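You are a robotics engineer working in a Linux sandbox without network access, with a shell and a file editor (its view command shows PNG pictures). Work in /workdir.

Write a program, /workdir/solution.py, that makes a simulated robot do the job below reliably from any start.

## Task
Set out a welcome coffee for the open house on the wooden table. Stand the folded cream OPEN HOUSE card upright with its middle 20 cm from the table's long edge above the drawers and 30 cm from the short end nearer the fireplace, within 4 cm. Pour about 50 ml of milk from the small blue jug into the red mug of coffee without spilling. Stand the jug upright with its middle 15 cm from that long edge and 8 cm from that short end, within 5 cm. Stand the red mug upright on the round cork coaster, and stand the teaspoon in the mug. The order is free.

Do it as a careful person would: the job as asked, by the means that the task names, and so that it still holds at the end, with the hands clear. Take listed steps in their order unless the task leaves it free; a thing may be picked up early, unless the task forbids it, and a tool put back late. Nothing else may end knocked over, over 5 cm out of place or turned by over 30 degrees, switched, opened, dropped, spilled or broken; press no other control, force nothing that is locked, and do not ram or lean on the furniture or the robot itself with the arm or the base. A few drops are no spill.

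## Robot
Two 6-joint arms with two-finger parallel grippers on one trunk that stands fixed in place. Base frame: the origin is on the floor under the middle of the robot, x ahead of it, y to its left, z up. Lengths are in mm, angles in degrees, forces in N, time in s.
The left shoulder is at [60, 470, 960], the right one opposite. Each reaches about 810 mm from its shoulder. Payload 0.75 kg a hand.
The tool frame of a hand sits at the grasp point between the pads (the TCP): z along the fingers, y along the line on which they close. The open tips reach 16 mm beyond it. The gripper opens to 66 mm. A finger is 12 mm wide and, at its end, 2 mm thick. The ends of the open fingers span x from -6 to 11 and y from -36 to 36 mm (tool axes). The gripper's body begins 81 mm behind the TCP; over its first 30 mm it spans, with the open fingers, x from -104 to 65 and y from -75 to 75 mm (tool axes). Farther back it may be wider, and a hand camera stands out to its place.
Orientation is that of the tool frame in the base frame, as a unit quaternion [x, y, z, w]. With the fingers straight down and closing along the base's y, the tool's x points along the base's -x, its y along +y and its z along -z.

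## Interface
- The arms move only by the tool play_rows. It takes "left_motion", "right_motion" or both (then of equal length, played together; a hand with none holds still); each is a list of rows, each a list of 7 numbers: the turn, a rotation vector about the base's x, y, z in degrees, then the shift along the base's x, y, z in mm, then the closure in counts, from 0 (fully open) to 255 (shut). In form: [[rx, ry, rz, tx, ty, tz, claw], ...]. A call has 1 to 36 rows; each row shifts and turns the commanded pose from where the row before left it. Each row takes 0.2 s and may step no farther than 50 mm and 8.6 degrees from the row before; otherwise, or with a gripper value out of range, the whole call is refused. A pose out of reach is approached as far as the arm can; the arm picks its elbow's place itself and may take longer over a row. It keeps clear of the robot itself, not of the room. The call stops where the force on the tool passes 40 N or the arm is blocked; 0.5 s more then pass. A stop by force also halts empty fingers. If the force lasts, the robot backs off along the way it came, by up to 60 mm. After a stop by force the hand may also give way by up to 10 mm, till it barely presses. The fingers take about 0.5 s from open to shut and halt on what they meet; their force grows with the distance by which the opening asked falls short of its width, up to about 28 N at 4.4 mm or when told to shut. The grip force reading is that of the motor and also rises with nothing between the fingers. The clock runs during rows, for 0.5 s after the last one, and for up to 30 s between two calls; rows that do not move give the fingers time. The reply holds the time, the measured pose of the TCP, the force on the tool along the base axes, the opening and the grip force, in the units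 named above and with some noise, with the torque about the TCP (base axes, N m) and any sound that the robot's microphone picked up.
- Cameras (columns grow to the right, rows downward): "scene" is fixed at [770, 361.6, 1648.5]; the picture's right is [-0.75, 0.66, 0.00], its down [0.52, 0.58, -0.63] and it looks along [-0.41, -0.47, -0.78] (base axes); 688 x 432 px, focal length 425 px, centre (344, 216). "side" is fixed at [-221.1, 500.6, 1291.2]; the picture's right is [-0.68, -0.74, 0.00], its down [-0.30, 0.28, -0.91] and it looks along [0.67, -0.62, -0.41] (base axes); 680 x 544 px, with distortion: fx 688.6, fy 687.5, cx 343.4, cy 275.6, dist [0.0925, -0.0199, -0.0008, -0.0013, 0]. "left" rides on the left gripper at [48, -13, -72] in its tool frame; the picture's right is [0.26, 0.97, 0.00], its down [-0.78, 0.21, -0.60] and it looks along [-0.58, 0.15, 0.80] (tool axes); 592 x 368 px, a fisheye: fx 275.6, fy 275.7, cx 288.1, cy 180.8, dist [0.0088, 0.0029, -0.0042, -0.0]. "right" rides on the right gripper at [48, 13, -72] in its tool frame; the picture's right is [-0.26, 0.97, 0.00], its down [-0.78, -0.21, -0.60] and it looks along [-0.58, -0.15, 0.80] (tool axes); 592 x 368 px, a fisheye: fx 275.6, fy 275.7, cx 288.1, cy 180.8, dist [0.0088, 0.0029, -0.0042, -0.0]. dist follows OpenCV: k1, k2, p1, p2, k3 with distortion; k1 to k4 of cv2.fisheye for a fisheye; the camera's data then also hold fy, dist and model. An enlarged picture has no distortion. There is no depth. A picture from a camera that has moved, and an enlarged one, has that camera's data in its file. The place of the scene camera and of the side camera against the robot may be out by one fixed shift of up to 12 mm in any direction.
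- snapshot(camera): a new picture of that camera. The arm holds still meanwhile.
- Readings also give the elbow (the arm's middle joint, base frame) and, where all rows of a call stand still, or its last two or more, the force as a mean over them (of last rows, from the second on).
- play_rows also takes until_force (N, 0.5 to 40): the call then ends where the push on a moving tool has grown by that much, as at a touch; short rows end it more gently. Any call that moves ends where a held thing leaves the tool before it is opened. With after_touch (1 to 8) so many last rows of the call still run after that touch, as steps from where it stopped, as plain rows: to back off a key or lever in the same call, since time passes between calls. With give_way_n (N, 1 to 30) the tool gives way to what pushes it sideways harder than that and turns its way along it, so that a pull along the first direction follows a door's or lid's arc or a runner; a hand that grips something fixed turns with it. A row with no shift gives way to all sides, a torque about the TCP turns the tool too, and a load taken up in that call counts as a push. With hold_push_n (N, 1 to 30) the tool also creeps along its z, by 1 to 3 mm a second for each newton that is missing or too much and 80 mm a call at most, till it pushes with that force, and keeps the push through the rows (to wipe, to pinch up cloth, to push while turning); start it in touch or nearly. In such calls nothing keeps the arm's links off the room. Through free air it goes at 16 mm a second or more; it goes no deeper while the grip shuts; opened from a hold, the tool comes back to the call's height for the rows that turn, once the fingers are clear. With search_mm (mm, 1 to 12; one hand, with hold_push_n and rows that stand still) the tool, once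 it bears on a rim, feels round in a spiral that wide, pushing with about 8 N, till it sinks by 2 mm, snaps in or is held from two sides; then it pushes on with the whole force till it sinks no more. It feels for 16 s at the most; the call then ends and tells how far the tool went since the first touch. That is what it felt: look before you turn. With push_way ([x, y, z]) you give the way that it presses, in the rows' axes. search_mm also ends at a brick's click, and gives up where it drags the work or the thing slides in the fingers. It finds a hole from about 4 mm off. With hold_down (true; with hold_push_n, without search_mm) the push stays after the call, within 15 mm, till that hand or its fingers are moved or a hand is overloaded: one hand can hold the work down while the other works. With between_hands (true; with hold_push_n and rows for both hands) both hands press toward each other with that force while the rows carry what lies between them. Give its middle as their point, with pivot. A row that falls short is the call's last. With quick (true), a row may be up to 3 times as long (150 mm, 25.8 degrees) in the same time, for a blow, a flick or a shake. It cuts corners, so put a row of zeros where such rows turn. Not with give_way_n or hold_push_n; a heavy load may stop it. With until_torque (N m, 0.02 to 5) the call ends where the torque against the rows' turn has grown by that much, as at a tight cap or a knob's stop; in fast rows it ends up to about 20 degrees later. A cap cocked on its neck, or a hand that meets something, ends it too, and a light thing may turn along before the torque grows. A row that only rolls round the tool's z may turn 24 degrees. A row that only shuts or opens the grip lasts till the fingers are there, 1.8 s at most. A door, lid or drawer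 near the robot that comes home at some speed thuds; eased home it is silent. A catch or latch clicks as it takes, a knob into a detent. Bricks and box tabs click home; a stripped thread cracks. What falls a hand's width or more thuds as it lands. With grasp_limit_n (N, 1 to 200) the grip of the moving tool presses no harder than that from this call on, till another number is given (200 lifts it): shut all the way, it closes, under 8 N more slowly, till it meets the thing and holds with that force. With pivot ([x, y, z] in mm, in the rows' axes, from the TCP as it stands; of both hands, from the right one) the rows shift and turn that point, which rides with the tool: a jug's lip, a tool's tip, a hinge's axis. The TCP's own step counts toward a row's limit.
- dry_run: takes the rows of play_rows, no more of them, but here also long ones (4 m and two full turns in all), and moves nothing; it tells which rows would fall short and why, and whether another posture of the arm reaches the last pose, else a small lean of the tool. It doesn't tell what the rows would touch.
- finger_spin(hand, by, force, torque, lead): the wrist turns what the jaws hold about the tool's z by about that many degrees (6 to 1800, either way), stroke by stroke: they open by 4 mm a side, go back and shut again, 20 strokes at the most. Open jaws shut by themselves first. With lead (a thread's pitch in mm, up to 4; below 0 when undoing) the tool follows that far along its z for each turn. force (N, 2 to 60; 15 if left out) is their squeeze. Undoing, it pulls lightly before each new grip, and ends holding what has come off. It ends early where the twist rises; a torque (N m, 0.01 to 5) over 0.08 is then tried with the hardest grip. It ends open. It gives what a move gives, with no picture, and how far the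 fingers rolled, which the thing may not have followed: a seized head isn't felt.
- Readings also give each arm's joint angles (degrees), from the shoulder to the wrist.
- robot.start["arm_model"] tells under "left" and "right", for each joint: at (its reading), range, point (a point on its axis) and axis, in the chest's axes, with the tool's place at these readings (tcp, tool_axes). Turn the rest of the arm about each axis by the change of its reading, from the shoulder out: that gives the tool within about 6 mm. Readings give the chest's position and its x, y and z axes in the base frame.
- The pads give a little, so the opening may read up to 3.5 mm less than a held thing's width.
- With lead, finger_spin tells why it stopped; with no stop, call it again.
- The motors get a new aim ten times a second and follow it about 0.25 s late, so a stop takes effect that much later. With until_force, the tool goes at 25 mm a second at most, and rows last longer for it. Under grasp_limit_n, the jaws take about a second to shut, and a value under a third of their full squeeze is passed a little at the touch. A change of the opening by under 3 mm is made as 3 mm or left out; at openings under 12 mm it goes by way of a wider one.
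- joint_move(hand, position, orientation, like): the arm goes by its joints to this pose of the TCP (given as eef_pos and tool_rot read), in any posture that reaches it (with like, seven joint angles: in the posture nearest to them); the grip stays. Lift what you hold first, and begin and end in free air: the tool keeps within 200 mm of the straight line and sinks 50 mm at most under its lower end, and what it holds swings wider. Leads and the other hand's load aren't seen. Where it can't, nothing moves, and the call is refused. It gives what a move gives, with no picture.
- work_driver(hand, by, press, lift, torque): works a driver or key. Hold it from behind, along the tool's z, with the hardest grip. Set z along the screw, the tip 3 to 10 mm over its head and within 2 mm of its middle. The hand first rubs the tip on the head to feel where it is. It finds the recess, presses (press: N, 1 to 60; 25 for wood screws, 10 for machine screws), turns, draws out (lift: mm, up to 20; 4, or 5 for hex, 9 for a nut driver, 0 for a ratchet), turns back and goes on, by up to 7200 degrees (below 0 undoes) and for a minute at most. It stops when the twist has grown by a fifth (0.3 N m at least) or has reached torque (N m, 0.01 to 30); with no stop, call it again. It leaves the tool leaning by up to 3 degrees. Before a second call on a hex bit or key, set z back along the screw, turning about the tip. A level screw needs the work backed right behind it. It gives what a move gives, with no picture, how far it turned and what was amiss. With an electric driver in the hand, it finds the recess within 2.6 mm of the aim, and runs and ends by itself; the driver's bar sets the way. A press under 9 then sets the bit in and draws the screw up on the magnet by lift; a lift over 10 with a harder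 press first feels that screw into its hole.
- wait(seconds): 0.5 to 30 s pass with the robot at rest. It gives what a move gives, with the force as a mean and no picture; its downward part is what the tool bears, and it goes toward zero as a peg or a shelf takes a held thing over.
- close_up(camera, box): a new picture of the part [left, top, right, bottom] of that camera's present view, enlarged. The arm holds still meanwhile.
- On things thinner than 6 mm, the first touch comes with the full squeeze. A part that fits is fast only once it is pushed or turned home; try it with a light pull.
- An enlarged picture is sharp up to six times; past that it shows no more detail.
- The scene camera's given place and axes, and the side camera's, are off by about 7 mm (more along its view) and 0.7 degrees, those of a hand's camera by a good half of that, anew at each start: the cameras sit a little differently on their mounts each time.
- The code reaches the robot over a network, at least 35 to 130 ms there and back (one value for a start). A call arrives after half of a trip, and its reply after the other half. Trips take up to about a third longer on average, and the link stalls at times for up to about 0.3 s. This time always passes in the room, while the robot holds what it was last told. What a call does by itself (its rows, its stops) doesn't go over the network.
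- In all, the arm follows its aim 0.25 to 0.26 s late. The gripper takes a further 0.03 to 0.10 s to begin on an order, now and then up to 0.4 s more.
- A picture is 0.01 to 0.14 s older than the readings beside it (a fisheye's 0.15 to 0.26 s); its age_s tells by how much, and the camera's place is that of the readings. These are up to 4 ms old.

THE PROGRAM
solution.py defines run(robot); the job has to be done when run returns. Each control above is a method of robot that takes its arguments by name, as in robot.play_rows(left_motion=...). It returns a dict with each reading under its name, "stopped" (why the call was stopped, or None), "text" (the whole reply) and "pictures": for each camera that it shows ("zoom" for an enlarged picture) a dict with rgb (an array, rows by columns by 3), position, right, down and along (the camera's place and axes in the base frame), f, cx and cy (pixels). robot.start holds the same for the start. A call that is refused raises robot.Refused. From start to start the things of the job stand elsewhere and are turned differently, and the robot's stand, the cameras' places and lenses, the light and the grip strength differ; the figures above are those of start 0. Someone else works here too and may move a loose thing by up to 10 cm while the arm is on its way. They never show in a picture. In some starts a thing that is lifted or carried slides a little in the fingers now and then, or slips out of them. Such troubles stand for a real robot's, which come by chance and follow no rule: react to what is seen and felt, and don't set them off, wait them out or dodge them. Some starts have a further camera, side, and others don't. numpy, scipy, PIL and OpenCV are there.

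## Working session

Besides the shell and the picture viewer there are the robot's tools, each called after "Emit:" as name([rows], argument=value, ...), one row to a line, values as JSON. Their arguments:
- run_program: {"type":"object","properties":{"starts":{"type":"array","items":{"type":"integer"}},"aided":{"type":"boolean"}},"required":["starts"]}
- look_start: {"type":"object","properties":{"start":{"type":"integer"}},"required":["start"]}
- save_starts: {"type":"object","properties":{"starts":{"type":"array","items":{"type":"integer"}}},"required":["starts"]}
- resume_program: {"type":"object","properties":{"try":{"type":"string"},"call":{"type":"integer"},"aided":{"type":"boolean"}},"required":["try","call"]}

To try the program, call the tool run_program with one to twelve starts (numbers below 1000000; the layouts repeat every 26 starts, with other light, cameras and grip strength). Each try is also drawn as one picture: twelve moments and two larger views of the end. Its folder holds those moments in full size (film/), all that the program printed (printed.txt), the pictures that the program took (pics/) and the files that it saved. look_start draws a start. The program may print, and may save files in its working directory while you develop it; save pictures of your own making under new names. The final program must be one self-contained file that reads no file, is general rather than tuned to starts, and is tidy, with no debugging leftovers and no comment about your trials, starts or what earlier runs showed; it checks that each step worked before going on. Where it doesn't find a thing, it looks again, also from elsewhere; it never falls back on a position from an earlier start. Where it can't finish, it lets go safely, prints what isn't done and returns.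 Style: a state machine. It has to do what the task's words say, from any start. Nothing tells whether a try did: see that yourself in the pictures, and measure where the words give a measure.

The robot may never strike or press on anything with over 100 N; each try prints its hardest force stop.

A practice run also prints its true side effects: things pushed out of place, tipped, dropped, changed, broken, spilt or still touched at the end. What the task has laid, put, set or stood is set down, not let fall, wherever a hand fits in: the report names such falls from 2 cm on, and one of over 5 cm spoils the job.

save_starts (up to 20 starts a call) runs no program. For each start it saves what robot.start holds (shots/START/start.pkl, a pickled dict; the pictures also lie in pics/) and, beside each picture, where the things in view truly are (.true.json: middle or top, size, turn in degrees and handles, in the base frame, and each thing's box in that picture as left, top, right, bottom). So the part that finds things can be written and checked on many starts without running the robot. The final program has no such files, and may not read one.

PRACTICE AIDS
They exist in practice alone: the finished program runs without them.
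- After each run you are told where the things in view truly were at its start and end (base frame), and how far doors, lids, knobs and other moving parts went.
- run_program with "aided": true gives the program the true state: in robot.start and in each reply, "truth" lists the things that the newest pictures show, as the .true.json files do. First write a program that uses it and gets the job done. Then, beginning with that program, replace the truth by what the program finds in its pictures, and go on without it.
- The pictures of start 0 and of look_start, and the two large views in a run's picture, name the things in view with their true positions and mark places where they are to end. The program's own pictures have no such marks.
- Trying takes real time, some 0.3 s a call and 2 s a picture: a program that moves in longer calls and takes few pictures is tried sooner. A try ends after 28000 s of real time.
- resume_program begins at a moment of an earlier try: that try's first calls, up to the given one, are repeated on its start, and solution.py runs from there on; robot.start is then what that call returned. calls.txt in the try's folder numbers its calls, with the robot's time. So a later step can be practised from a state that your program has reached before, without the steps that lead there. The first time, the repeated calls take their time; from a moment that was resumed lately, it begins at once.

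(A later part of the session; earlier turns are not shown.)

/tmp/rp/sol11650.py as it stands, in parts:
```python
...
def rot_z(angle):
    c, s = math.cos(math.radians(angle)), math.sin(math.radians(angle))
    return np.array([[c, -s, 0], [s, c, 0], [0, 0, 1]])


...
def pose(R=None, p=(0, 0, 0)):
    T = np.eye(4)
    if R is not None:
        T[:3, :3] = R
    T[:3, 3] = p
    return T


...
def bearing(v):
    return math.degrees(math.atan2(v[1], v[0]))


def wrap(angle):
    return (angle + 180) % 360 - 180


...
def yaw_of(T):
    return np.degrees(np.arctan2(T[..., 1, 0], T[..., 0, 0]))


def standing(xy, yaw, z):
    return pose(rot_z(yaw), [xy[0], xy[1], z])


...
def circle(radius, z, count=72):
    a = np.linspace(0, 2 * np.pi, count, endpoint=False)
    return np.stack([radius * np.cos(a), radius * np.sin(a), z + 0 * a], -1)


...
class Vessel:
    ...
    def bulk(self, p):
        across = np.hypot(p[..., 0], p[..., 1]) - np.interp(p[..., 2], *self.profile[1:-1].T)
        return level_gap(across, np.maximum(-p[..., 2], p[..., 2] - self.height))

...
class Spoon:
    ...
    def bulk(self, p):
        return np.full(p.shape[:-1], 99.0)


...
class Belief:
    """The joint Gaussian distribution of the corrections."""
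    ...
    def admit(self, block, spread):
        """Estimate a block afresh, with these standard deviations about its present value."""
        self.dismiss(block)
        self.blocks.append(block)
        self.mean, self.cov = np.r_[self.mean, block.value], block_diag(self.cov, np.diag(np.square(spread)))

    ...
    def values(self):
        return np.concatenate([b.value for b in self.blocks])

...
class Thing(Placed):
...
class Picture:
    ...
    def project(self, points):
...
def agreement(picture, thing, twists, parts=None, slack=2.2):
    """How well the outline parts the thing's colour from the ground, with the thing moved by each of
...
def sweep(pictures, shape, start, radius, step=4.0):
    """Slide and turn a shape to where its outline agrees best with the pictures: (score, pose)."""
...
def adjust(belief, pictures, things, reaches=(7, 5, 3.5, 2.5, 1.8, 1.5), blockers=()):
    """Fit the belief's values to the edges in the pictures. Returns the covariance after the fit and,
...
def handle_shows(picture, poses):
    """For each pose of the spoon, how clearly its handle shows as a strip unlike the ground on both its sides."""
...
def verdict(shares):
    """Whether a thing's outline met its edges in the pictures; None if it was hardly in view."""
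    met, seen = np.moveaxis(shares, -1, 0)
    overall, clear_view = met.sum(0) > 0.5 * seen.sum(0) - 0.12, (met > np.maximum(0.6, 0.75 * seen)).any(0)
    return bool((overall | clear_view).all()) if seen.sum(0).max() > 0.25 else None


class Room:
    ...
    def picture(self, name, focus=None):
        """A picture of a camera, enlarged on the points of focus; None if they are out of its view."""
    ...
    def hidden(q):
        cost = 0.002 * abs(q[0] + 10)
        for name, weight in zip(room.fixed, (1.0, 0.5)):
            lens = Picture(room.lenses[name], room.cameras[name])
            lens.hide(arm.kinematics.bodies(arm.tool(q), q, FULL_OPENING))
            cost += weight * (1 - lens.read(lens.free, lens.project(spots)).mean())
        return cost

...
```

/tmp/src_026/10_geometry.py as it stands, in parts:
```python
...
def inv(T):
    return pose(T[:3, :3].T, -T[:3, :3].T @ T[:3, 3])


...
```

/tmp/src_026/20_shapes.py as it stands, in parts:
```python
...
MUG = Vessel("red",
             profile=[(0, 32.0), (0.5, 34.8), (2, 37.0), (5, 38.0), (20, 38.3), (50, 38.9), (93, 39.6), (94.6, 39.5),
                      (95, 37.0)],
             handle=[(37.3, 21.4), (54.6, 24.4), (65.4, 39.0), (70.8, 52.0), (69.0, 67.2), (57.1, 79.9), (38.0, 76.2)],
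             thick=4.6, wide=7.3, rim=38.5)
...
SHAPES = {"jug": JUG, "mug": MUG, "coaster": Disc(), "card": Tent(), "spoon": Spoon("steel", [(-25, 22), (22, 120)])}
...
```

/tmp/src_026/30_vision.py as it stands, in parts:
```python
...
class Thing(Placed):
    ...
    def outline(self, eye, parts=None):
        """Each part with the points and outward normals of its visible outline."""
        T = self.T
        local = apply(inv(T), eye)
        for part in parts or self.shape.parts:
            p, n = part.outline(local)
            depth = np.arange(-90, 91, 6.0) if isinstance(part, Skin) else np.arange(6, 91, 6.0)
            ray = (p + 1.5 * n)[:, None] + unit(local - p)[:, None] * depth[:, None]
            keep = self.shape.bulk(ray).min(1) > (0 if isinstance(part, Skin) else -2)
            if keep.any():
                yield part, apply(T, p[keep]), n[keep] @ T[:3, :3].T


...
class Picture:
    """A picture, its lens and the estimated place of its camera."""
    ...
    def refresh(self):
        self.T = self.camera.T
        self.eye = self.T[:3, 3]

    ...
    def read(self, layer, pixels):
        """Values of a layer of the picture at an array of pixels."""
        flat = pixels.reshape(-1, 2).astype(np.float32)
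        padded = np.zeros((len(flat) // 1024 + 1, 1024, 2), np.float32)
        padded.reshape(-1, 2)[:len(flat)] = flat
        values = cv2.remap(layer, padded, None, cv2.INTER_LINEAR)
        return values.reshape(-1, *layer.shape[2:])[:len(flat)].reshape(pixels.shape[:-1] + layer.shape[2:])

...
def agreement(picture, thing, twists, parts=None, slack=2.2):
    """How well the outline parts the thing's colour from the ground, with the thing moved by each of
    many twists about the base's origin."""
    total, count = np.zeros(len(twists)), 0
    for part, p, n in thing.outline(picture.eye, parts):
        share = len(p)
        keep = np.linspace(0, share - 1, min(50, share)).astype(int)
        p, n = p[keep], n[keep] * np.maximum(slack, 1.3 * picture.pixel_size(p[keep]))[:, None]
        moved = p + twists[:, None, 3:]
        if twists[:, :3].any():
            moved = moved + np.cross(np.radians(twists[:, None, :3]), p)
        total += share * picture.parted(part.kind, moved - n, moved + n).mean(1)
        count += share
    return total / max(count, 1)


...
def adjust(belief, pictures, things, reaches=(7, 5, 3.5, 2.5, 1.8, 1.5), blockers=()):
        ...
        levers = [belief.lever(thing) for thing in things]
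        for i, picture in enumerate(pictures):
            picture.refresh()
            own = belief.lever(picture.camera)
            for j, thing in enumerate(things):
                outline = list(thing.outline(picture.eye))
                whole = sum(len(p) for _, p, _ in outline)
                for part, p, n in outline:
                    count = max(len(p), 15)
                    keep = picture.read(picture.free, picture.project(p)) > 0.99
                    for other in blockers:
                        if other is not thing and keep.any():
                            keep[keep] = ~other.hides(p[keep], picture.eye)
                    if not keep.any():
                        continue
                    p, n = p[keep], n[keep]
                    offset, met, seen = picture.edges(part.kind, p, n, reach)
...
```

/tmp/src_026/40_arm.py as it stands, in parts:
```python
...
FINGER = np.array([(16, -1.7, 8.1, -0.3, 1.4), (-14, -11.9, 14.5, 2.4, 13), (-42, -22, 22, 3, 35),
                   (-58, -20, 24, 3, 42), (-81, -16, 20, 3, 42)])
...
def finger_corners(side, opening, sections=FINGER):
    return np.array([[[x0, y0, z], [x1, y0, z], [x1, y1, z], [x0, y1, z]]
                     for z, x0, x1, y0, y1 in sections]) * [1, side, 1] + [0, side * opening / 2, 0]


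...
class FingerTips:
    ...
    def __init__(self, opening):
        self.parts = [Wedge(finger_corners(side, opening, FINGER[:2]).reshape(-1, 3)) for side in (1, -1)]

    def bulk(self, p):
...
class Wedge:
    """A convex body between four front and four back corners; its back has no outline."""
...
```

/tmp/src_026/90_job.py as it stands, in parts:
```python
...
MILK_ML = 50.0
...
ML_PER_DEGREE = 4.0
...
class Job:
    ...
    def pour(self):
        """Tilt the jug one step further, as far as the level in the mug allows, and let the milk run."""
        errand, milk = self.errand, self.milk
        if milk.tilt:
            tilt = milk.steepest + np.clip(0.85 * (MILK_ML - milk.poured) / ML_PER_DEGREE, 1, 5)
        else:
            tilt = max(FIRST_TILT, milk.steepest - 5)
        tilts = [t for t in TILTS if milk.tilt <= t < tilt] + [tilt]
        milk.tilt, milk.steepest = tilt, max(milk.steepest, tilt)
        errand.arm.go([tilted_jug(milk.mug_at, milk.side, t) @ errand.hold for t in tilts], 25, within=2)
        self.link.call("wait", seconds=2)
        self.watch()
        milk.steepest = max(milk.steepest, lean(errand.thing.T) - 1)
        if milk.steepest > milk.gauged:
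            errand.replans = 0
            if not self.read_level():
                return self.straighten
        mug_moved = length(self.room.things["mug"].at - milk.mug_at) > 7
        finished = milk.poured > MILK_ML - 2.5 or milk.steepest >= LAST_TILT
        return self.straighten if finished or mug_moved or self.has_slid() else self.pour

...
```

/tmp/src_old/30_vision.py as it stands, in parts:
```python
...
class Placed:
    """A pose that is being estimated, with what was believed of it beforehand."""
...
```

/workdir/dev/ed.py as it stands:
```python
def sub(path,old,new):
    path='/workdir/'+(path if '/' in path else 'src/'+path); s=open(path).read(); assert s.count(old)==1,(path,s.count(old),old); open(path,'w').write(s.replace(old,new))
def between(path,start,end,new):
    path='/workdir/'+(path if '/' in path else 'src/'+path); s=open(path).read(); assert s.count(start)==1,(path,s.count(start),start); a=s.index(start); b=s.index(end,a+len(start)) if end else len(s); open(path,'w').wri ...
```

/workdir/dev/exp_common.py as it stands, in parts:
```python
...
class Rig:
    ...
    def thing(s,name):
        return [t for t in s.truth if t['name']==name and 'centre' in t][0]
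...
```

```bash
cd /workdir/dev && cat > /tmp/e1.py <<'EOF'
from ed import *
sub('90_job.py',"np.clip(0.85 * (MILK_ML - milk.poured) / ML_PER_DEGREE, 1, 5)","np.clip(0.65 * (MILK_ML - milk.poured) / ML_PER_DEGREE, 1, 5)")
sub('30_vision.py','''    many twists about the base's origin."""
    total, count = np.zeros(len(twists)), 0
    for part, p, n in thing.outline(picture.eye, parts):
        share = len(p)
        keep = np.linspace(0, share - 1, min(50, share)).astype(int)
''','''    many twists about the base's origin. A handle that is seen counts for more than one that is hidden."""
    total, count = np.zeros(len(twists)), 0
    for part, p, n in thing.outline(picture.eye, parts):
        share = len(p)
        keep = np.linspace(0, share - 1, min(share, max(50, 4000 // len(twists)))).astype(int)
''')
sub('30_vision.py',"        count += share\n","        count += share * (1 if part in thing.shape.body else 0.4)\n")
sub('30_vision.py',"count = max(len(p), 15)","count = max(len(p), 40 if isinstance(part, Skin) else 15)")
sub('40_arm.py',"        self.parts = [Wedge(finger_corners(side, opening, FINGER[:2]).reshape(-1, 3)) for side in (1, -1)]\n",
 "        self.parts = self.body = [Wedge(finger_corners(side, opening, FINGER[:2]).reshape(-1, 3)) for side in (1, -1)]\n")
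EOF
python /tmp/e1.py 2>&1 || PYTHONPATH=. python /tmp/e1.py
cat > obs.py <<'EOF'
import pickle, glob, types, sys, os, cv2, numpy as np
def mod(src='/workdir/src'):
    m=types.ModuleType('m'); exec(''.join(open(f).read() for f in sorted(glob.glob(src+'/*.py'))),m.__dict__); return m
def pics(m,o):
    out=[]
    for d in o['pics']:
        p=m.Picture.__new__(m.Picture); p.camera=m.Placed(d['T']); p.rgb=cv2.imdecode(d['rgb'],1).astype(np.float32); p.free=(cv2.imdecode(d['free'],0)/255).astype(np.float32)
        p.focal,p.centre,p.model,p.dist,p.tints=d['focal'],d['centre'],d['model'],d['dist'],{}; p.refresh(); out.append(p)
    return out
def load(run): return pickle.load(open('/tmp/obs/%s.pkl'%run,'rb'))
def runs(): return sorted(os.path.basename(f)[:-4] for f in glob.glob('/tmp/obs/*.pkl'))
EOF
ls /tmp/obs
```

```text
Traceback (most recent call last):
  File "/tmp/e1.py", line 1, in <module>
    from ed import *
ModuleNotFoundError: No module named 'ed'
023_start213.pkl
023_start218.pkl
023_start222.pkl
023_start225.pkl
023_start227.pkl
023_start52.pkl
024_start266.pkl
024_start268.pkl
024_start269.pkl
```

```bash
cd /workdir/dev && cat > t_yaw2.py <<'EOF'
from obs import *
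old,new=mod('/tmp/src_026'),mod()
for run in sys.argv[1:]:
    O=load(run); seen={}
    for o in O:
        for name in ('mug','jug'):
            if name not in o['things'] or not o['pics']: continue
            T,par=o['things'][name]
            if par!='table' or name not in o['sighted'] or o['n']<64 or o['errand']: continue
            if name in seen and np.abs(seen[name]-T).max()<10 and np.abs(seen[name]-T)[:3,:3].max()<0.2: continue
            seen[name]=T; line='%s %3d %s'%(run,o['n'],name)
            for m in (old,new):
                P=pics(m,o)[o['near']:]; line+=' |'
                for ps in (P,P[:1]):
                    s,F=m.sweep(ps,m.SHAPES[name],m.standing(T[:2,3],m.yaw_of(T),T[2,3]),12)
                    s0=sum(m.agreement(p,m.Thing(m.SHAPES[name],T),np.zeros((1,6)))[0] for p in ps)
                    line+='  %4.0f %.2f %+.2f'%(m.wrap(m.yaw_of(F)-m.yaw_of(T)),s0,s-s0)
            print(line,flush=True)
EOF
ls /tmp/obs; cat /tmp/bash_jobs.1000/4f1e79e2ac95/stdout | tail -5
```

```text
023_start213.pkl
023_start218.pkl
023_start222.pkl
023_start225.pkl
023_start227.pkl
023_start52.pkl
024_start266.pkl
024_start268.pkl
024_start269.pkl
024_start278.pkl
024_start280.pkl
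024_start281.pkl
026_start261.pkl
026_start263.pkl
026_start264.pkl
026_start267.pkl
026_start269.pkl
026_start283.pkl
026_start283 57
things are not where they were
the jug has slid in the fingers
The coffee is set out (49 ml of milk poured)
026_start269 96
```

```bash
cd /workdir/dev && time (ls /tmp/obs | sed 's/.pkl//' | grep -v 023_ | OMP_NUM_THREADS=1 xargs -P 2 -n1 timeout 550 python t_yaw2.py > /tmp/yaw.txt); sort /tmp/yaw.txt | awk '{print}' | cut -c5-
```

```text
start266  65 jug |     0 1.49 +0.00     0 0.76 +0.00 |     0 1.81 -0.00     0 0.90 -0.04
start266  65 mug |     0 0.87 +0.00     0 0.56 +0.00 |     0 1.00 +0.01     0 0.66 +0.00
start266 270 mug |     0 1.02 -0.00     0 0.52 +0.02 |     0 1.17 -0.00     0 0.58 +0.02
start266 504 jug |     0 1.41 -0.00     0 0.63 +0.00 |     0 1.65 -0.00     0 0.74 -0.03
start268  64 jug |     0 1.13 -0.00     0 0.61 -0.00 |     0 1.31 -0.00     0 0.73 -0.00
start268  64 mug |     0 1.06 -0.00     0 0.49 -0.00 |     0 1.19 -0.00     0 0.54 +0.00
start268 199 mug |     0 1.14 -0.00     0 0.56 -0.00 |     0 1.28 -0.00     0 0.63 -0.00
start268 338 mug |     0 1.17 -0.00     0 0.52 -0.00 |     0 1.34 -0.00     0 0.60 -0.00
start268 572 jug |     0 0.98 -0.00     0 0.55 -0.00 |     0 1.18 -0.00     0 0.66 -0.00
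start269  68 jug |     0 1.39 -0.00     0 0.62 -0.00 |     0 1.62 -0.00     0 0.69 -0.00
start269  68 mug |     0 0.81 +0.00     0 0.42 +0.00 |     0 0.94 +0.00     0 0.49 +0.00
start278  68 jug |     0 1.09 -0.00     0 0.33 +0.01 |     0 1.20 -0.00     0 0.37 +0.01
start278  68 mug |     0 1.10 +0.00   -40 0.56 +0.03 |     0 1.18 +0.00   -40 0.57 +0.04
start278 264 mug |     0 0.98 +0.00   -64 0.54 +0.00 |     0 1.10 +0.00     0 0.58 -0.00
start278 480 jug |     0 1.16 -0.00     0 0.54 -0.00 |     0 1.37 -0.00     0 0.66 -0.00
start280  67 jug |     0 0.88 -0.00     0 0.33 -0.00 |     0 1.05 -0.00     0 0.40 -0.00
start280  67 mug |     0 1.20 -0.01     0 0.57 -0.00 |     0 1.24 -0.01     0 0.60 -0.00
start280 292 mug |     0 1.11 -0.00     0 0.58 -0.00 |     0 1.19 -0.00     0 0.66 -0.00
start280 512 jug |     0 0.97 -0.00     0 0.51 +0.00 |     0 1.17 -0.00     0 0.61 -0.00
start281  65 jug |     0 1.40 +0.00     0 0.71 +0.00 |     0 1.66 +0.00     0 0.84 +0.00
start281  65 mug |     0 0.97 -0.00     0 0.48 -0.00 |     0 1.01 -0.00     0 0.51 -0.00
start281 278 mug |     0 1.02 -0.00     0 0.53 -0.00 |     0 1.15 -0.00     0 0.58 -0.00
start281 485 jug |     0 1.16 +0.00     0 0.67 +0.00 |     0 1.39 +0.00     0 0.80 +0.00
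start261  65 jug |     0 1.34 -0.00     0 0.73 -0.00 |     0 1.55 -0.00     0 0.88 -0.00
start261  65 mug |     0 1.19 -0.00     0 0.57 +0.02 |     0 1.31 -0.00     0 0.65 +0.02
start261 199 mug |     0 0.97 -0.00     0 0.41 +0.00 |     0 1.08 -0.00     0 0.48 +0.01
start261 330 mug |     0 1.00 +0.00     0 0.46 +0.01 |     0 1.07 +0.00     0 0.52 +0.00
start261 542 jug |     0 1.45 +0.00     0 0.79 +0.01 |     0 1.68 -0.00     0 0.96 -0.00
start263  67 jug |     0 1.24 -0.00     0 0.48 -0.00 |     0 1.48 -0.00     0 0.58 +0.00
start263  67 mug |     0 1.01 +0.00     0 0.54 +0.02 |     0 1.11 +0.00     0 0.61 +0.02
start263 285 mug |     0 1.04 +0.00     0 0.58 -0.00 |     0 1.18 -0.00     0 0.64 -0.00
start263 513 jug |     0 1.21 -0.00     0 0.59 +0.00 |     0 1.43 -0.00     0 0.71 +0.00
start264  64 jug |     0 1.33 +0.00     0 0.53 +0.00 |     0 1.56 +0.00     0 0.62 -0.00
start264  64 mug |     0 0.92 +0.00     0 0.50 +0.00 |     0 1.05 +0.00     0 0.55 +0.00
start264 252 mug |   120 0.85 +0.02     0 0.43 +0.00 |     0 0.99 +0.00     0 0.49 +0.00
start264 542 jug |     0 1.49 +0.00     0 0.69 +0.02 |     0 1.80 +0.00     0 0.83 +0.00
start267  65 jug |     0 1.42 +0.01     0 0.80 +0.00 |     0 1.70 -0.01     0 0.98 -0.00
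start267  65 mug |     0 0.98 +0.00     0 0.47 +0.01 |     0 1.09 +0.01     0 0.50 +0.01
start267 260 mug |     0 0.98 +0.00     0 0.48 +0.00 |     0 1.07 -0.00     0 0.51 +0.00
start267 490 jug |     0 1.06 -0.00     0 0.71 -0.00 |     0 1.25 -0.00     0 0.85 -0.00
start269  68 jug |     0 1.39 +0.01     0 0.62 -0.00 |     0 1.62 -0.00     0 0.69 -0.00
start269  68 mug |     0 0.81 +0.00     0 0.42 +0.00 |     0 0.94 +0.00     0 0.49 +0.00
start269 204 mug |     0 0.87 +0.00     0 0.41 +0.00 |     0 0.98 +0.00     0 0.45 +0.00
start269 271 mug |     0 0.93 -0.00     0 0.46 +0.00 |     0 1.05 -0.00     0 0.52 +0.00
start269 490 mug |     0 0.80 +0.00     0 0.38 +0.00 |     0 0.92 +0.00     0 0.42 +0.00
start269 779 jug |     0 1.55 -0.00     0 0.77 -0.00 |     0 1.83 -0.00     0 0.89 +0.00
start283  65 jug |     0 1.26 +0.00    -8 0.53 +0.02 |     0 1.40 +0.00   -16 0.54 +0.01
start283  65 mug |     0 1.00 +0.00     0 0.47 +0.01 |     0 1.14 +0.00     0 0.52 +0.00
start283 274 mug |     0 0.98 +0.02     0 0.55 -0.00 |     0 1.13 -0.00     0 0.62 -0.00
start283 512 jug |     0 1.28 +0.00     0 0.66 +0.00 |     0 1.42 +0.00     0 0.76 +0.00
start284  72 jug |     0 1.30 -0.00     0 0.73 -0.00 |     0 1.51 -0.00     0 0.84 -0.00
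start284  72 mug |     0 1.06 -0.00  -168 0.41 +0.03 |     0 1.10 -0.00  -168 0.42 +0.05
start284 215 mug |     0 1.08 -0.00     0 0.46 +0.04 |     0 1.17 -0.00     0 0.55 +0.05
start284 380 mug |     0 0.99 +0.03     0 0.47 +0.00 |     0 1.12 +0.01     0 0.55 -0.00
start284 613 jug |     0 1.37 -0.00     0 0.74 -0.00 |     0 1.64 -0.00     0 0.91 -0.00
start285  68 jug |     0 1.38 -0.00     0 0.66 -0.00 |     0 1.57 -0.00     0 0.76 -0.00
start285  68 mug |     0 1.02 +0.00     0 0.54 +0.00 |     0 1.16 +0.00     0 0.63 +0.00
start285 210 mug |     0 0.94 +0.00     0 0.49 +0.00 |     0 1.04 +0.00     0 0.55 +0.00
start285 502 jug |     0 1.28 -0.00     0 0.70 -0.00 |     0 1.44 -0.00     0 0.81 -0.00
real	0m30.878s
user	0m55.289s
sys	0m3.229s
```

```bash
cd /workdir/dev && cat > t_yaw3.py <<'EOF'
from obs import *
m=mod()
def verd(o,P,turn,name='mug'):
    things={n:m.Thing(m.SHAPES[n],T@m.pose(m.rot_z(turn if n==name else 0))) for n,(T,par) in o['things'].items() if n!='spoon'}
    b=m.Belief(); b.admit(things[name],m.ON_TABLE)
    cov,sh=m.adjust(b,P,[things[name]],blockers=[t for t in things.values() if t.shape.height>30])
    return '%s %s'%(m.verdict(sh[0]),' '.join('%.2f/%.2f'%tuple(x) for x in sh[0][:,-1]))
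O=load('026_start284')
for o in O:
    if o['n']>160: break
    P=pics(m,o); T=o['things']['mug'][0]
    sc=[sum(m.agreement(p,m.Thing(m.MUG,T@m.pose(m.rot_z(a))),np.zeros((1,6)))[0] for p in P) for a in (0,135-m.yaw_of(T))]
    print(o['n'],'yaw %.0f'%m.yaw_of(T),'wrong:',verd(o,P,0),'| true:',verd(o,P,135-m.yaw_of(T)),'| scores %.2f %.2f'%tuple(sc))
EOF
python t_yaw3.py
```

```text
10 yaw -37 wrong: True 0.00/0.57 0.42/0.47 | true: True 0.00/0.03 0.03/0.23 | scores 1.09 1.03
21 yaw -38 wrong: False 0.02/1.00 0.00/0.00 0.42/0.47 | true: True 0.53/1.00 0.00/0.03 0.07/0.20 | scores 1.11 1.13
26 yaw -37 wrong: False 0.02/1.00 0.00/0.57 0.42/0.47 | true: True 0.98/1.00 0.00/0.03 0.07/0.20 | scores 1.42 1.50
31 yaw -37 wrong: True 0.00/0.00 0.00/0.57 0.45/0.47 | true: True 0.95/1.00 0.00/0.03 0.07/0.20 | scores 1.36 1.44
36 yaw -37 wrong: False 0.02/1.00 0.00/0.20 0.42/0.47 | true: True 0.48/1.00 0.00/0.03 0.07/0.20 | scores 1.36 1.37
48 yaw -37 wrong: False 0.04/1.00 0.00/0.57 0.42/0.47 | true: True 0.47/0.55 0.03/0.05 0.07/0.20 | scores 1.46 1.44
53 yaw -37 wrong: False 0.02/1.00 0.00/0.57 0.45/0.47 | true: True 0.81/1.00 0.03/0.05 0.07/0.20 | scores 1.43 1.48
58 yaw -37 wrong: False 0.02/1.00 0.00/0.57 0.42/0.47 | true: True 0.85/1.00 0.03/0.05 0.07/0.20 | scores 1.42 1.48
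63 yaw -37 wrong: False 0.02/1.00 0.00/0.57 0.45/0.47 | true: True 0.51/1.00 0.00/0.03 0.07/0.20 | scores 1.39 1.38
72 yaw -37 wrong: True 0.00/0.57 0.42/0.47 | true: False 0.00/0.07 0.00/0.25 | scores 1.10 1.03
80 yaw -37 wrong: True 0.00/0.00 0.00/0.57 0.42/0.47 | true: True 0.22/0.27 0.00/0.03 0.07/0.20 | scores 1.17 1.13
89 yaw -37 wrong: True 0.00/0.00 0.00/0.57 0.42/0.47 | true: True 0.00/0.00 0.00/0.00 0.05/0.23 | scores 1.14 1.07
100 yaw -37 wrong: True 0.00/0.00 0.00/0.57 0.45/0.47 | true: True 0.00/0.00 0.03/0.05 0.07/0.20 | scores 1.08 1.02
108 yaw -37 wrong: True 0.00/0.04 0.00/0.57 0.45/0.47 | true: True 0.00/0.00 0.00/0.00 0.05/0.23 | scores 1.13 1.08
114 yaw -38 wrong: False 0.00/0.00 0.00/0.57 0.40/0.47 | true: True 0.00/0.00 0.05/0.07 0.05/0.20 | scores 1.03 0.96
129 yaw -37 wrong: True 0.00/0.23 0.00/0.00 0.45/0.47 | true: True 0.00/0.00 0.00/0.07 0.00/0.12 | scores 0.93 0.86
135 yaw -37 wrong: True 0.00/0.28 0.00/0.00 0.45/0.47 | true: True 0.00/0.00 0.00/0.03 0.03/0.23 | scores 1.08 1.01
138 yaw -37 wrong: True 0.00/0.57 0.45/0.47 | true: True 0.00/0.00 0.03/0.23 | scores 1.07 1.01
144 yaw -37 wrong: True 0.00/0.00 0.00/0.57 0.42/0.47 | true: False 0.05/0.18 0.00/0.03 0.00/0.20 | scores 1.24 1.18
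152 yaw -37 wrong: True 0.00/0.00 0.00/0.28 0.42/0.47 | true: True 0.09/0.25 0.05/0.07 0.05/0.23 | scores 1.20 1.14
158 yaw -37 wrong: True 0.00/0.00 0.00/0.00 0.42/0.47 | true: True 0.05/0.15 0.00/0.03 0.07/0.15 | scores 1.00 0.93
```

```bash
cd /workdir/dev && cat > /tmp/t.py <<'EOF'
from obs import *
m=mod()
o=[o for o in load('026_start284') if o['n']==72][0]; P=pics(m,o); T=o['things']['mug'][0]
rows=[]
for a in (0,135-m.yaw_of(T)):
    t=m.Thing(m.MUG,T@m.pose(m.rot_z(a))); ims=[]
    for p in P:
        im=p.rgb[:,:,::-1].astype(np.uint8).copy(); c=p.project(t.at+[0,0,50]).astype(int)
        for part,q,n in t.outline(p.eye,m.MUG.parts[-1:]):
            for u in p.project(q): cv2.circle(im,tuple(np.round(u).astype(int)),1,(0,255,0),-1)
        im=np.pad(im,((150,150),(150,150),(0,0))); ims.append(cv2.resize(im[c[1]:c[1]+300,c[0]:c[0]+300],None,fx=1.3,fy=1.3))
    rows.append(np.hstack(ims))
cv2.imwrite('/tmp/a.png',np.hstack(rows))
EOF
PYTHONPATH=. python /tmp/t.py
```

```text
Traceback (most recent call last):
  File "/tmp/t.py", line 1, in <module>
    from obs import *
  File "/workdir/dev/obs.py", line 1, in <module>
    import pickle, glob, types, sys, os, cv2, numpy as np
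ModuleNotFoundError: No module named 'cv2'
```

View /tmp/a.png

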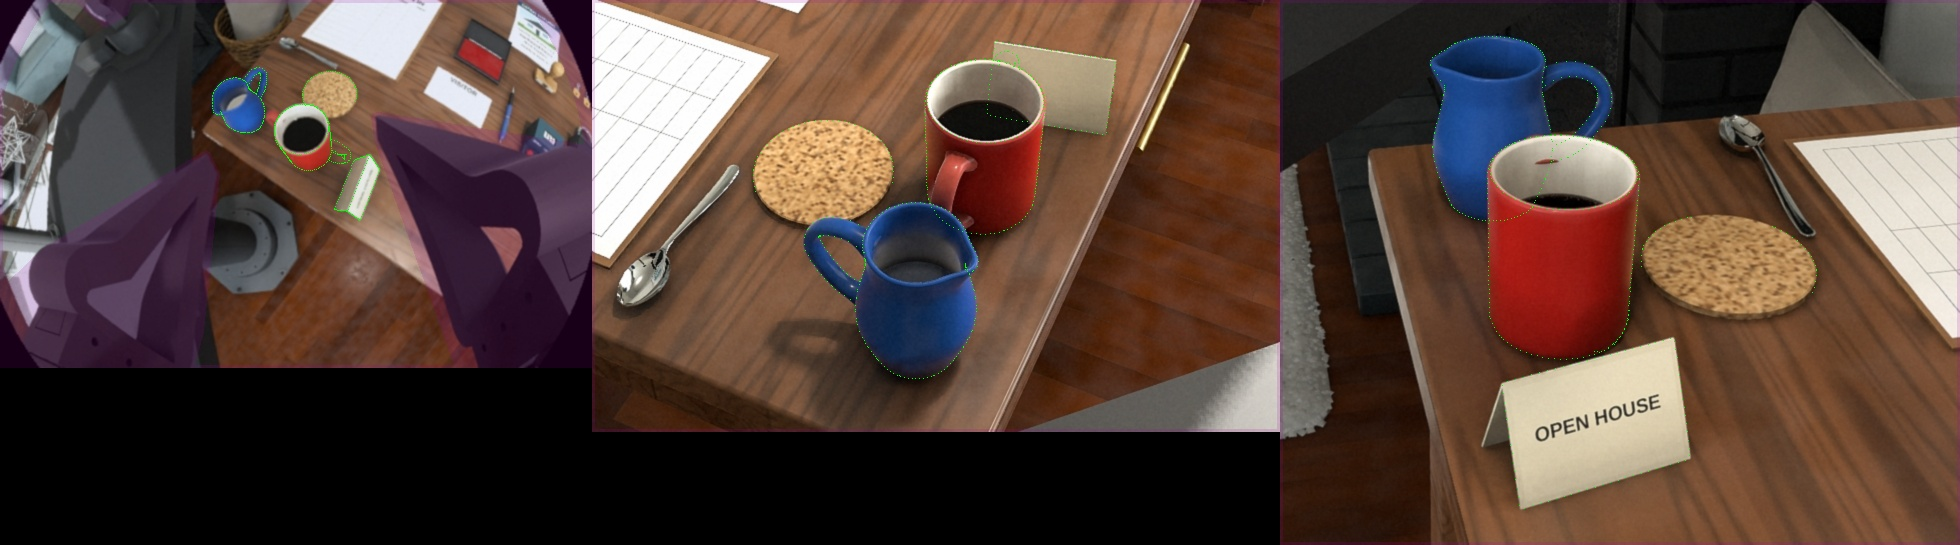

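```bash
cd /workdir/dev && cp /tmp/t.py t_tmp.py && python t_tmp.py && grep -n "0.65\|4000\|0.4)" ../src/30_vision.py ../src/90_job.py
```

```text
../src/30_vision.py:139:        peak = np.maximum(slope - 0.65 * slope.max(1, keepdims=True), 0) + 1e-9
../src/30_vision.py:149:        keep = np.linspace(0, share - 1, min(share, max(50, 4000 // len(twists)))).astype(int)
../src/30_vision.py:155:        count += share * (1 if part in thing.shape.body else 0.4)
../src/90_job.py:437:            tilt = milk.steepest + np.clip(0.65 * (MILK_ML - milk.poured) / ML_PER_DEGREE, 1, 5)
```

View /tmp/a.png

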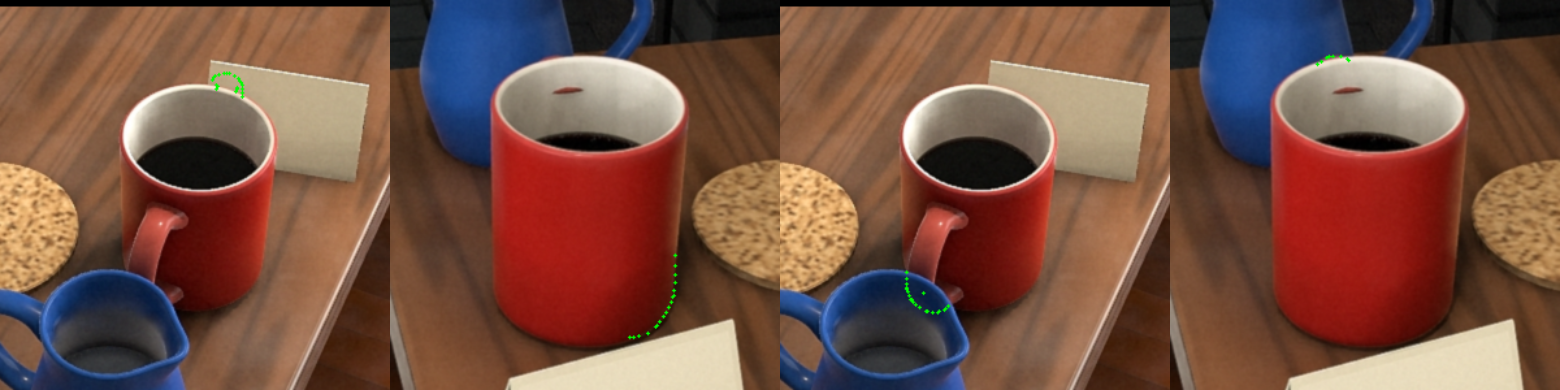

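```bash
cd /workdir/dev && cat > t_tmp.py <<'EOF'
from ed import *
sub('30_vision.py','''        """Each part with the points and outward normals of its visible outline."""
''','''        """Each part with the points and outward normals of its visible outline. That of a handle counts only
        where it stands well out from the body's."""
''')
sub('30_vision.py','''            keep = self.shape.bulk(ray).min(1) > (0 if isinstance(part, Skin) else -2)
''','''            clear = 5 if part not in self.shape.body else 0 if isinstance(part, Skin) else -2
            keep = self.shape.bulk(ray).min(1) > clear
''')
EOF
python t_tmp.py && python t_yaw3.py && (ls /tmp/obs | sed 's/.pkl//' | OMP_NUM_THREADS=1 xargs -P 2 -n1 timeout 550 python t_yaw2.py > /tmp/yaw.txt); sort /tmp/yaw.txt | awk '$5!=0||$8!=0||$12!=0||$15!=0' | cut -c5-; wc -l /tmp/yaw.txt
```

```text
10 yaw -37 wrong: False 0.00/0.25 0.00/0.00 | true: True 0.00/0.00 0.00/0.00 | scores 1.04 1.04
21 yaw -38 wrong: False 0.00/1.00 0.00/0.00 0.00/0.00 | true: True 0.52/1.00 0.00/0.00 0.00/0.00 | scores 1.06 1.14
26 yaw -37 wrong: False 0.00/0.55 0.00/0.25 0.00/0.00 | true: True 1.00/1.00 0.00/0.00 0.00/0.00 | scores 1.37 1.50
31 yaw -37 wrong: True 0.00/0.00 0.00/0.23 0.00/0.00 | true: True 0.98/1.00 0.00/0.00 0.00/0.00 | scores 1.32 1.45
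36 yaw -37 wrong: False 0.00/1.00 0.00/0.05 0.00/0.00 | true: True 0.52/1.00 0.00/0.00 0.00/0.00 | scores 1.31 1.38
48 yaw -37 wrong: False 0.00/1.00 0.00/0.25 0.00/0.00 | true: True 0.23/0.23 0.00/0.00 0.00/0.00 | scores 1.41 1.45
53 yaw -37 wrong: False 0.00/1.00 0.00/0.23 0.00/0.00 | true: True 0.85/1.00 0.00/0.00 0.00/0.00 | scores 1.38 1.49
58 yaw -37 wrong: False 0.00/1.00 0.00/0.23 0.00/0.00 | true: True 0.89/1.00 0.00/0.00 0.00/0.00 | scores 1.37 1.49
63 yaw -37 wrong: False 0.00/1.00 0.00/0.23 0.00/0.00 | true: True 0.53/1.00 0.00/0.00 0.00/0.00 | scores 1.34 1.40
72 yaw -37 wrong: False 0.00/0.25 0.00/0.00 | true: True 0.00/0.00 0.00/0.00 | scores 1.04 1.05
80 yaw -37 wrong: False 0.00/0.00 0.00/0.25 0.00/0.00 | true: True 0.17/0.22 0.00/0.00 0.00/0.00 | scores 1.12 1.14
89 yaw -37 wrong: False 0.00/0.00 0.00/0.25 0.00/0.00 | true: True 0.00/0.00 0.00/0.00 0.00/0.00 | scores 1.09 1.08
100 yaw -37 wrong: False 0.00/0.00 0.00/0.25 0.00/0.00 | true: True 0.00/0.00 0.00/0.00 0.00/0.00 | scores 1.03 1.03
108 yaw -37 wrong: False 0.00/0.05 0.00/0.25 0.00/0.00 | true: True 0.00/0.00 0.00/0.00 0.00/0.00 | scores 1.09 1.09
114 yaw -38 wrong: False 0.00/0.00 0.00/0.25 0.00/0.00 | true: True 0.00/0.00 0.00/0.00 0.00/0.00 | scores 0.98 0.98
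129 yaw -37 wrong: True 0.00/0.00 0.00/0.00 0.00/0.00 | true: True 0.00/0.00 0.00/0.00 0.00/0.00 | scores 0.88 0.87
135 yaw -37 wrong: True 0.00/0.00 0.00/0.00 0.00/0.00 | true: True 0.00/0.00 0.00/0.00 0.00/0.00 | scores 1.03 1.02
138 yaw -37 wrong: False 0.00/0.25 0.00/0.00 | true: True 0.00/0.00 0.00/0.00 | scores 1.02 1.02
144 yaw -37 wrong: True 0.00/0.00 0.00/0.23 0.00/0.00 | true: True 0.05/0.12 0.00/0.00 0.00/0.00 | scores 1.19 1.19
152 yaw -37 wrong: True 0.00/0.00 0.00/0.10 0.00/0.00 | true: True 0.08/0.20 0.00/0.00 0.00/0.00 | scores 1.16 1.15
158 yaw -37 wrong: True 0.00/0.00 0.00/0.00 0.00/0.00 | true: True 0.05/0.12 0.00/0.00 0.00/0.00 | scores 0.94 0.94
start225 557 mug |    -8 1.04 +0.03    -8 0.42 +0.01 |    -8 1.09 +0.02    -8 0.47 +0.02
start227  65 jug |     0 1.09 -0.00     0 0.32 -0.00 |     0 1.30 -0.00    -8 0.39 +0.00
start278  68 mug |     0 1.10 +0.00   -40 0.56 +0.03 |     0 1.17 +0.00   176 0.56 +0.00
start278 264 mug |     0 0.98 +0.00   -64 0.54 +0.00 |     0 1.07 +0.00     0 0.56 +0.01
start264 252 mug |   120 0.85 +0.02     0 0.43 +0.00 |     0 0.98 +0.00     0 0.49 +0.00
start283  65 jug |     0 1.26 +0.00    -8 0.53 +0.02 |     0 1.36 +0.00     0 0.52 +0.01
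start284  72 mug |     0 1.06 -0.00  -168 0.41 +0.03 |    -8 1.04 +0.01  -168 0.43 +0.03
87 /tmp/yaw.txt
```

```bash
cd /workdir/dev && cat > t_yaw4.py <<'EOF'
from obs import *
m=mod(); import itertools
for run in sys.argv[1:]:
  bad=n=0
  for o in load(run):
    if not o['pics']: continue
    P=pics(m,o)
    things={k:m.Thing(m.SHAPES[k],T) for k,(T,par) in o['things'].items() if k!='spoon'}
    for name in ('mug','jug'):
        if name not in o['sighted'] or name not in things: continue
        b=m.Belief(); b.admit(things[name],m.ON_TABLE)
        cov,sh=m.adjust(b,P,[things[name]],(2,1.5),blockers=[t for t in things.values() if t.shape.height>30]); n+=1
        if m.verdict(sh[0]) is False: print('V',run,o['n'],name,o['things'][name][1],' '.join('%.2f/%.2f'%tuple(x) for x in sh[0][:,-1]))
    if o['things'].get('spoon',(0,0))[1]=='mug':
        M=o['things']['mug'][0]; L=m.inv(M)@o['things']['spoon'][0]; turn=m.bearing(L[:3,0])
        sw,sl=np.array(list(itertools.product(range(-180,180,3),range(22,35,3)))).T
        poses=M@list(map(m.spoon_in_mug,turn+sw,sl)); each=np.array([m.handle_shows(p,poses) for p in P]); sc=each.sum(0)-np.abs(sl-31)/60
        near=np.abs(sw)<=12; k=np.where(near,sc,-9).argmax(); f=np.where(np.abs(sw)>24,sc,-9).argmax()
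        print('S',run,o['n'],o['things']['mug'][1],'near %3d %2d %.2f'%(sw[k],sl[k],sc[k]),np.round(each[:,k],2),'far %4d %2d %.2f'%(sw[f],sl[f],sc[f]),np.round(each[:,f],2),'!!' if sc[f]>sc[k]+0.1 else '')
EOF
time (ls /tmp/obs | sed 's/.pkl//' | OMP_NUM_THREADS=1 xargs -P 2 -n1 timeout 550 python t_yaw4.py > /tmp/yaw4.txt); grep ^V /tmp/yaw4.txt | sort | cut -c7- | head -70; grep -c ^S /tmp/yaw4.txt;  grep '^S.*!!' /tmp/yaw4.txt | awk '{print $2}' | sort | uniq -c
```

```text
start268 17 jug table 0.00/1.00 0.00/0.00 0.00/1.00
start268 22 jug table 0.00/0.19 0.00/0.00 0.00/1.00
start268 27 jug table 0.00/0.00 0.00/0.00 0.00/1.00
start268 32 jug table 0.00/0.26 0.00/0.00 0.00/1.00
start268 44 jug table 0.00/0.00 0.00/0.00 0.02/1.00
start268 49 jug table 0.00/0.56 0.00/0.00 0.00/1.00
start268 54 jug table 0.00/1.00 0.00/0.00 0.00/1.00
start268 59 jug table 0.00/1.00 0.00/0.00 0.00/1.00
start268 6 jug table 0.00/0.00 0.00/1.00
start283 18 jug table 0.00/1.00 0.00/0.00 0.07/0.47
start283 6 jug table 0.00/0.00 0.03/0.50
start284 10 mug table 0.00/0.25 0.00/0.00
start284 100 mug table 0.00/0.00 0.00/0.25 0.00/0.00
start284 108 mug table 0.00/0.05 0.00/0.25 0.00/0.00
start284 114 mug table 0.00/0.00 0.00/0.25 0.00/0.00
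start284 138 mug table 0.00/0.25 0.00/0.00
start284 21 mug table 0.00/1.00 0.00/0.00 0.00/0.00
start284 26 mug table 0.00/0.55 0.00/0.25 0.00/0.00
start284 31 mug table 0.00/0.00 0.00/0.25 0.00/0.00
start284 36 mug table 0.00/1.00 0.00/0.05 0.00/0.00
start284 48 mug table 0.00/1.00 0.00/0.25 0.00/0.00
start284 53 mug table 0.00/1.00 0.00/0.23 0.00/0.00
start284 58 mug table 0.00/1.00 0.00/0.23 0.00/0.00
start284 63 mug table 0.00/1.00 0.00/0.23 0.00/0.00
start284 72 mug table 0.00/0.25 0.00/0.00
start284 80 mug table 0.00/0.00 0.00/0.25 0.00/0.00
start284 89 mug table 0.00/0.00 0.00/0.25 0.00/0.00
996
     12 023_start213
      5 023_start218
     22 023_start225
      4 023_start52
     24 024_start268
     13 024_start269
      5 024_start278
     26 024_start280
      4 024_start281
      7 026_start263
      2 026_start264
      2 026_start267
     11 026_start269
     35 026_start284
      5 026_start285
real	1m53.884s
user	3m35.100s
sys	0m5.044s
```

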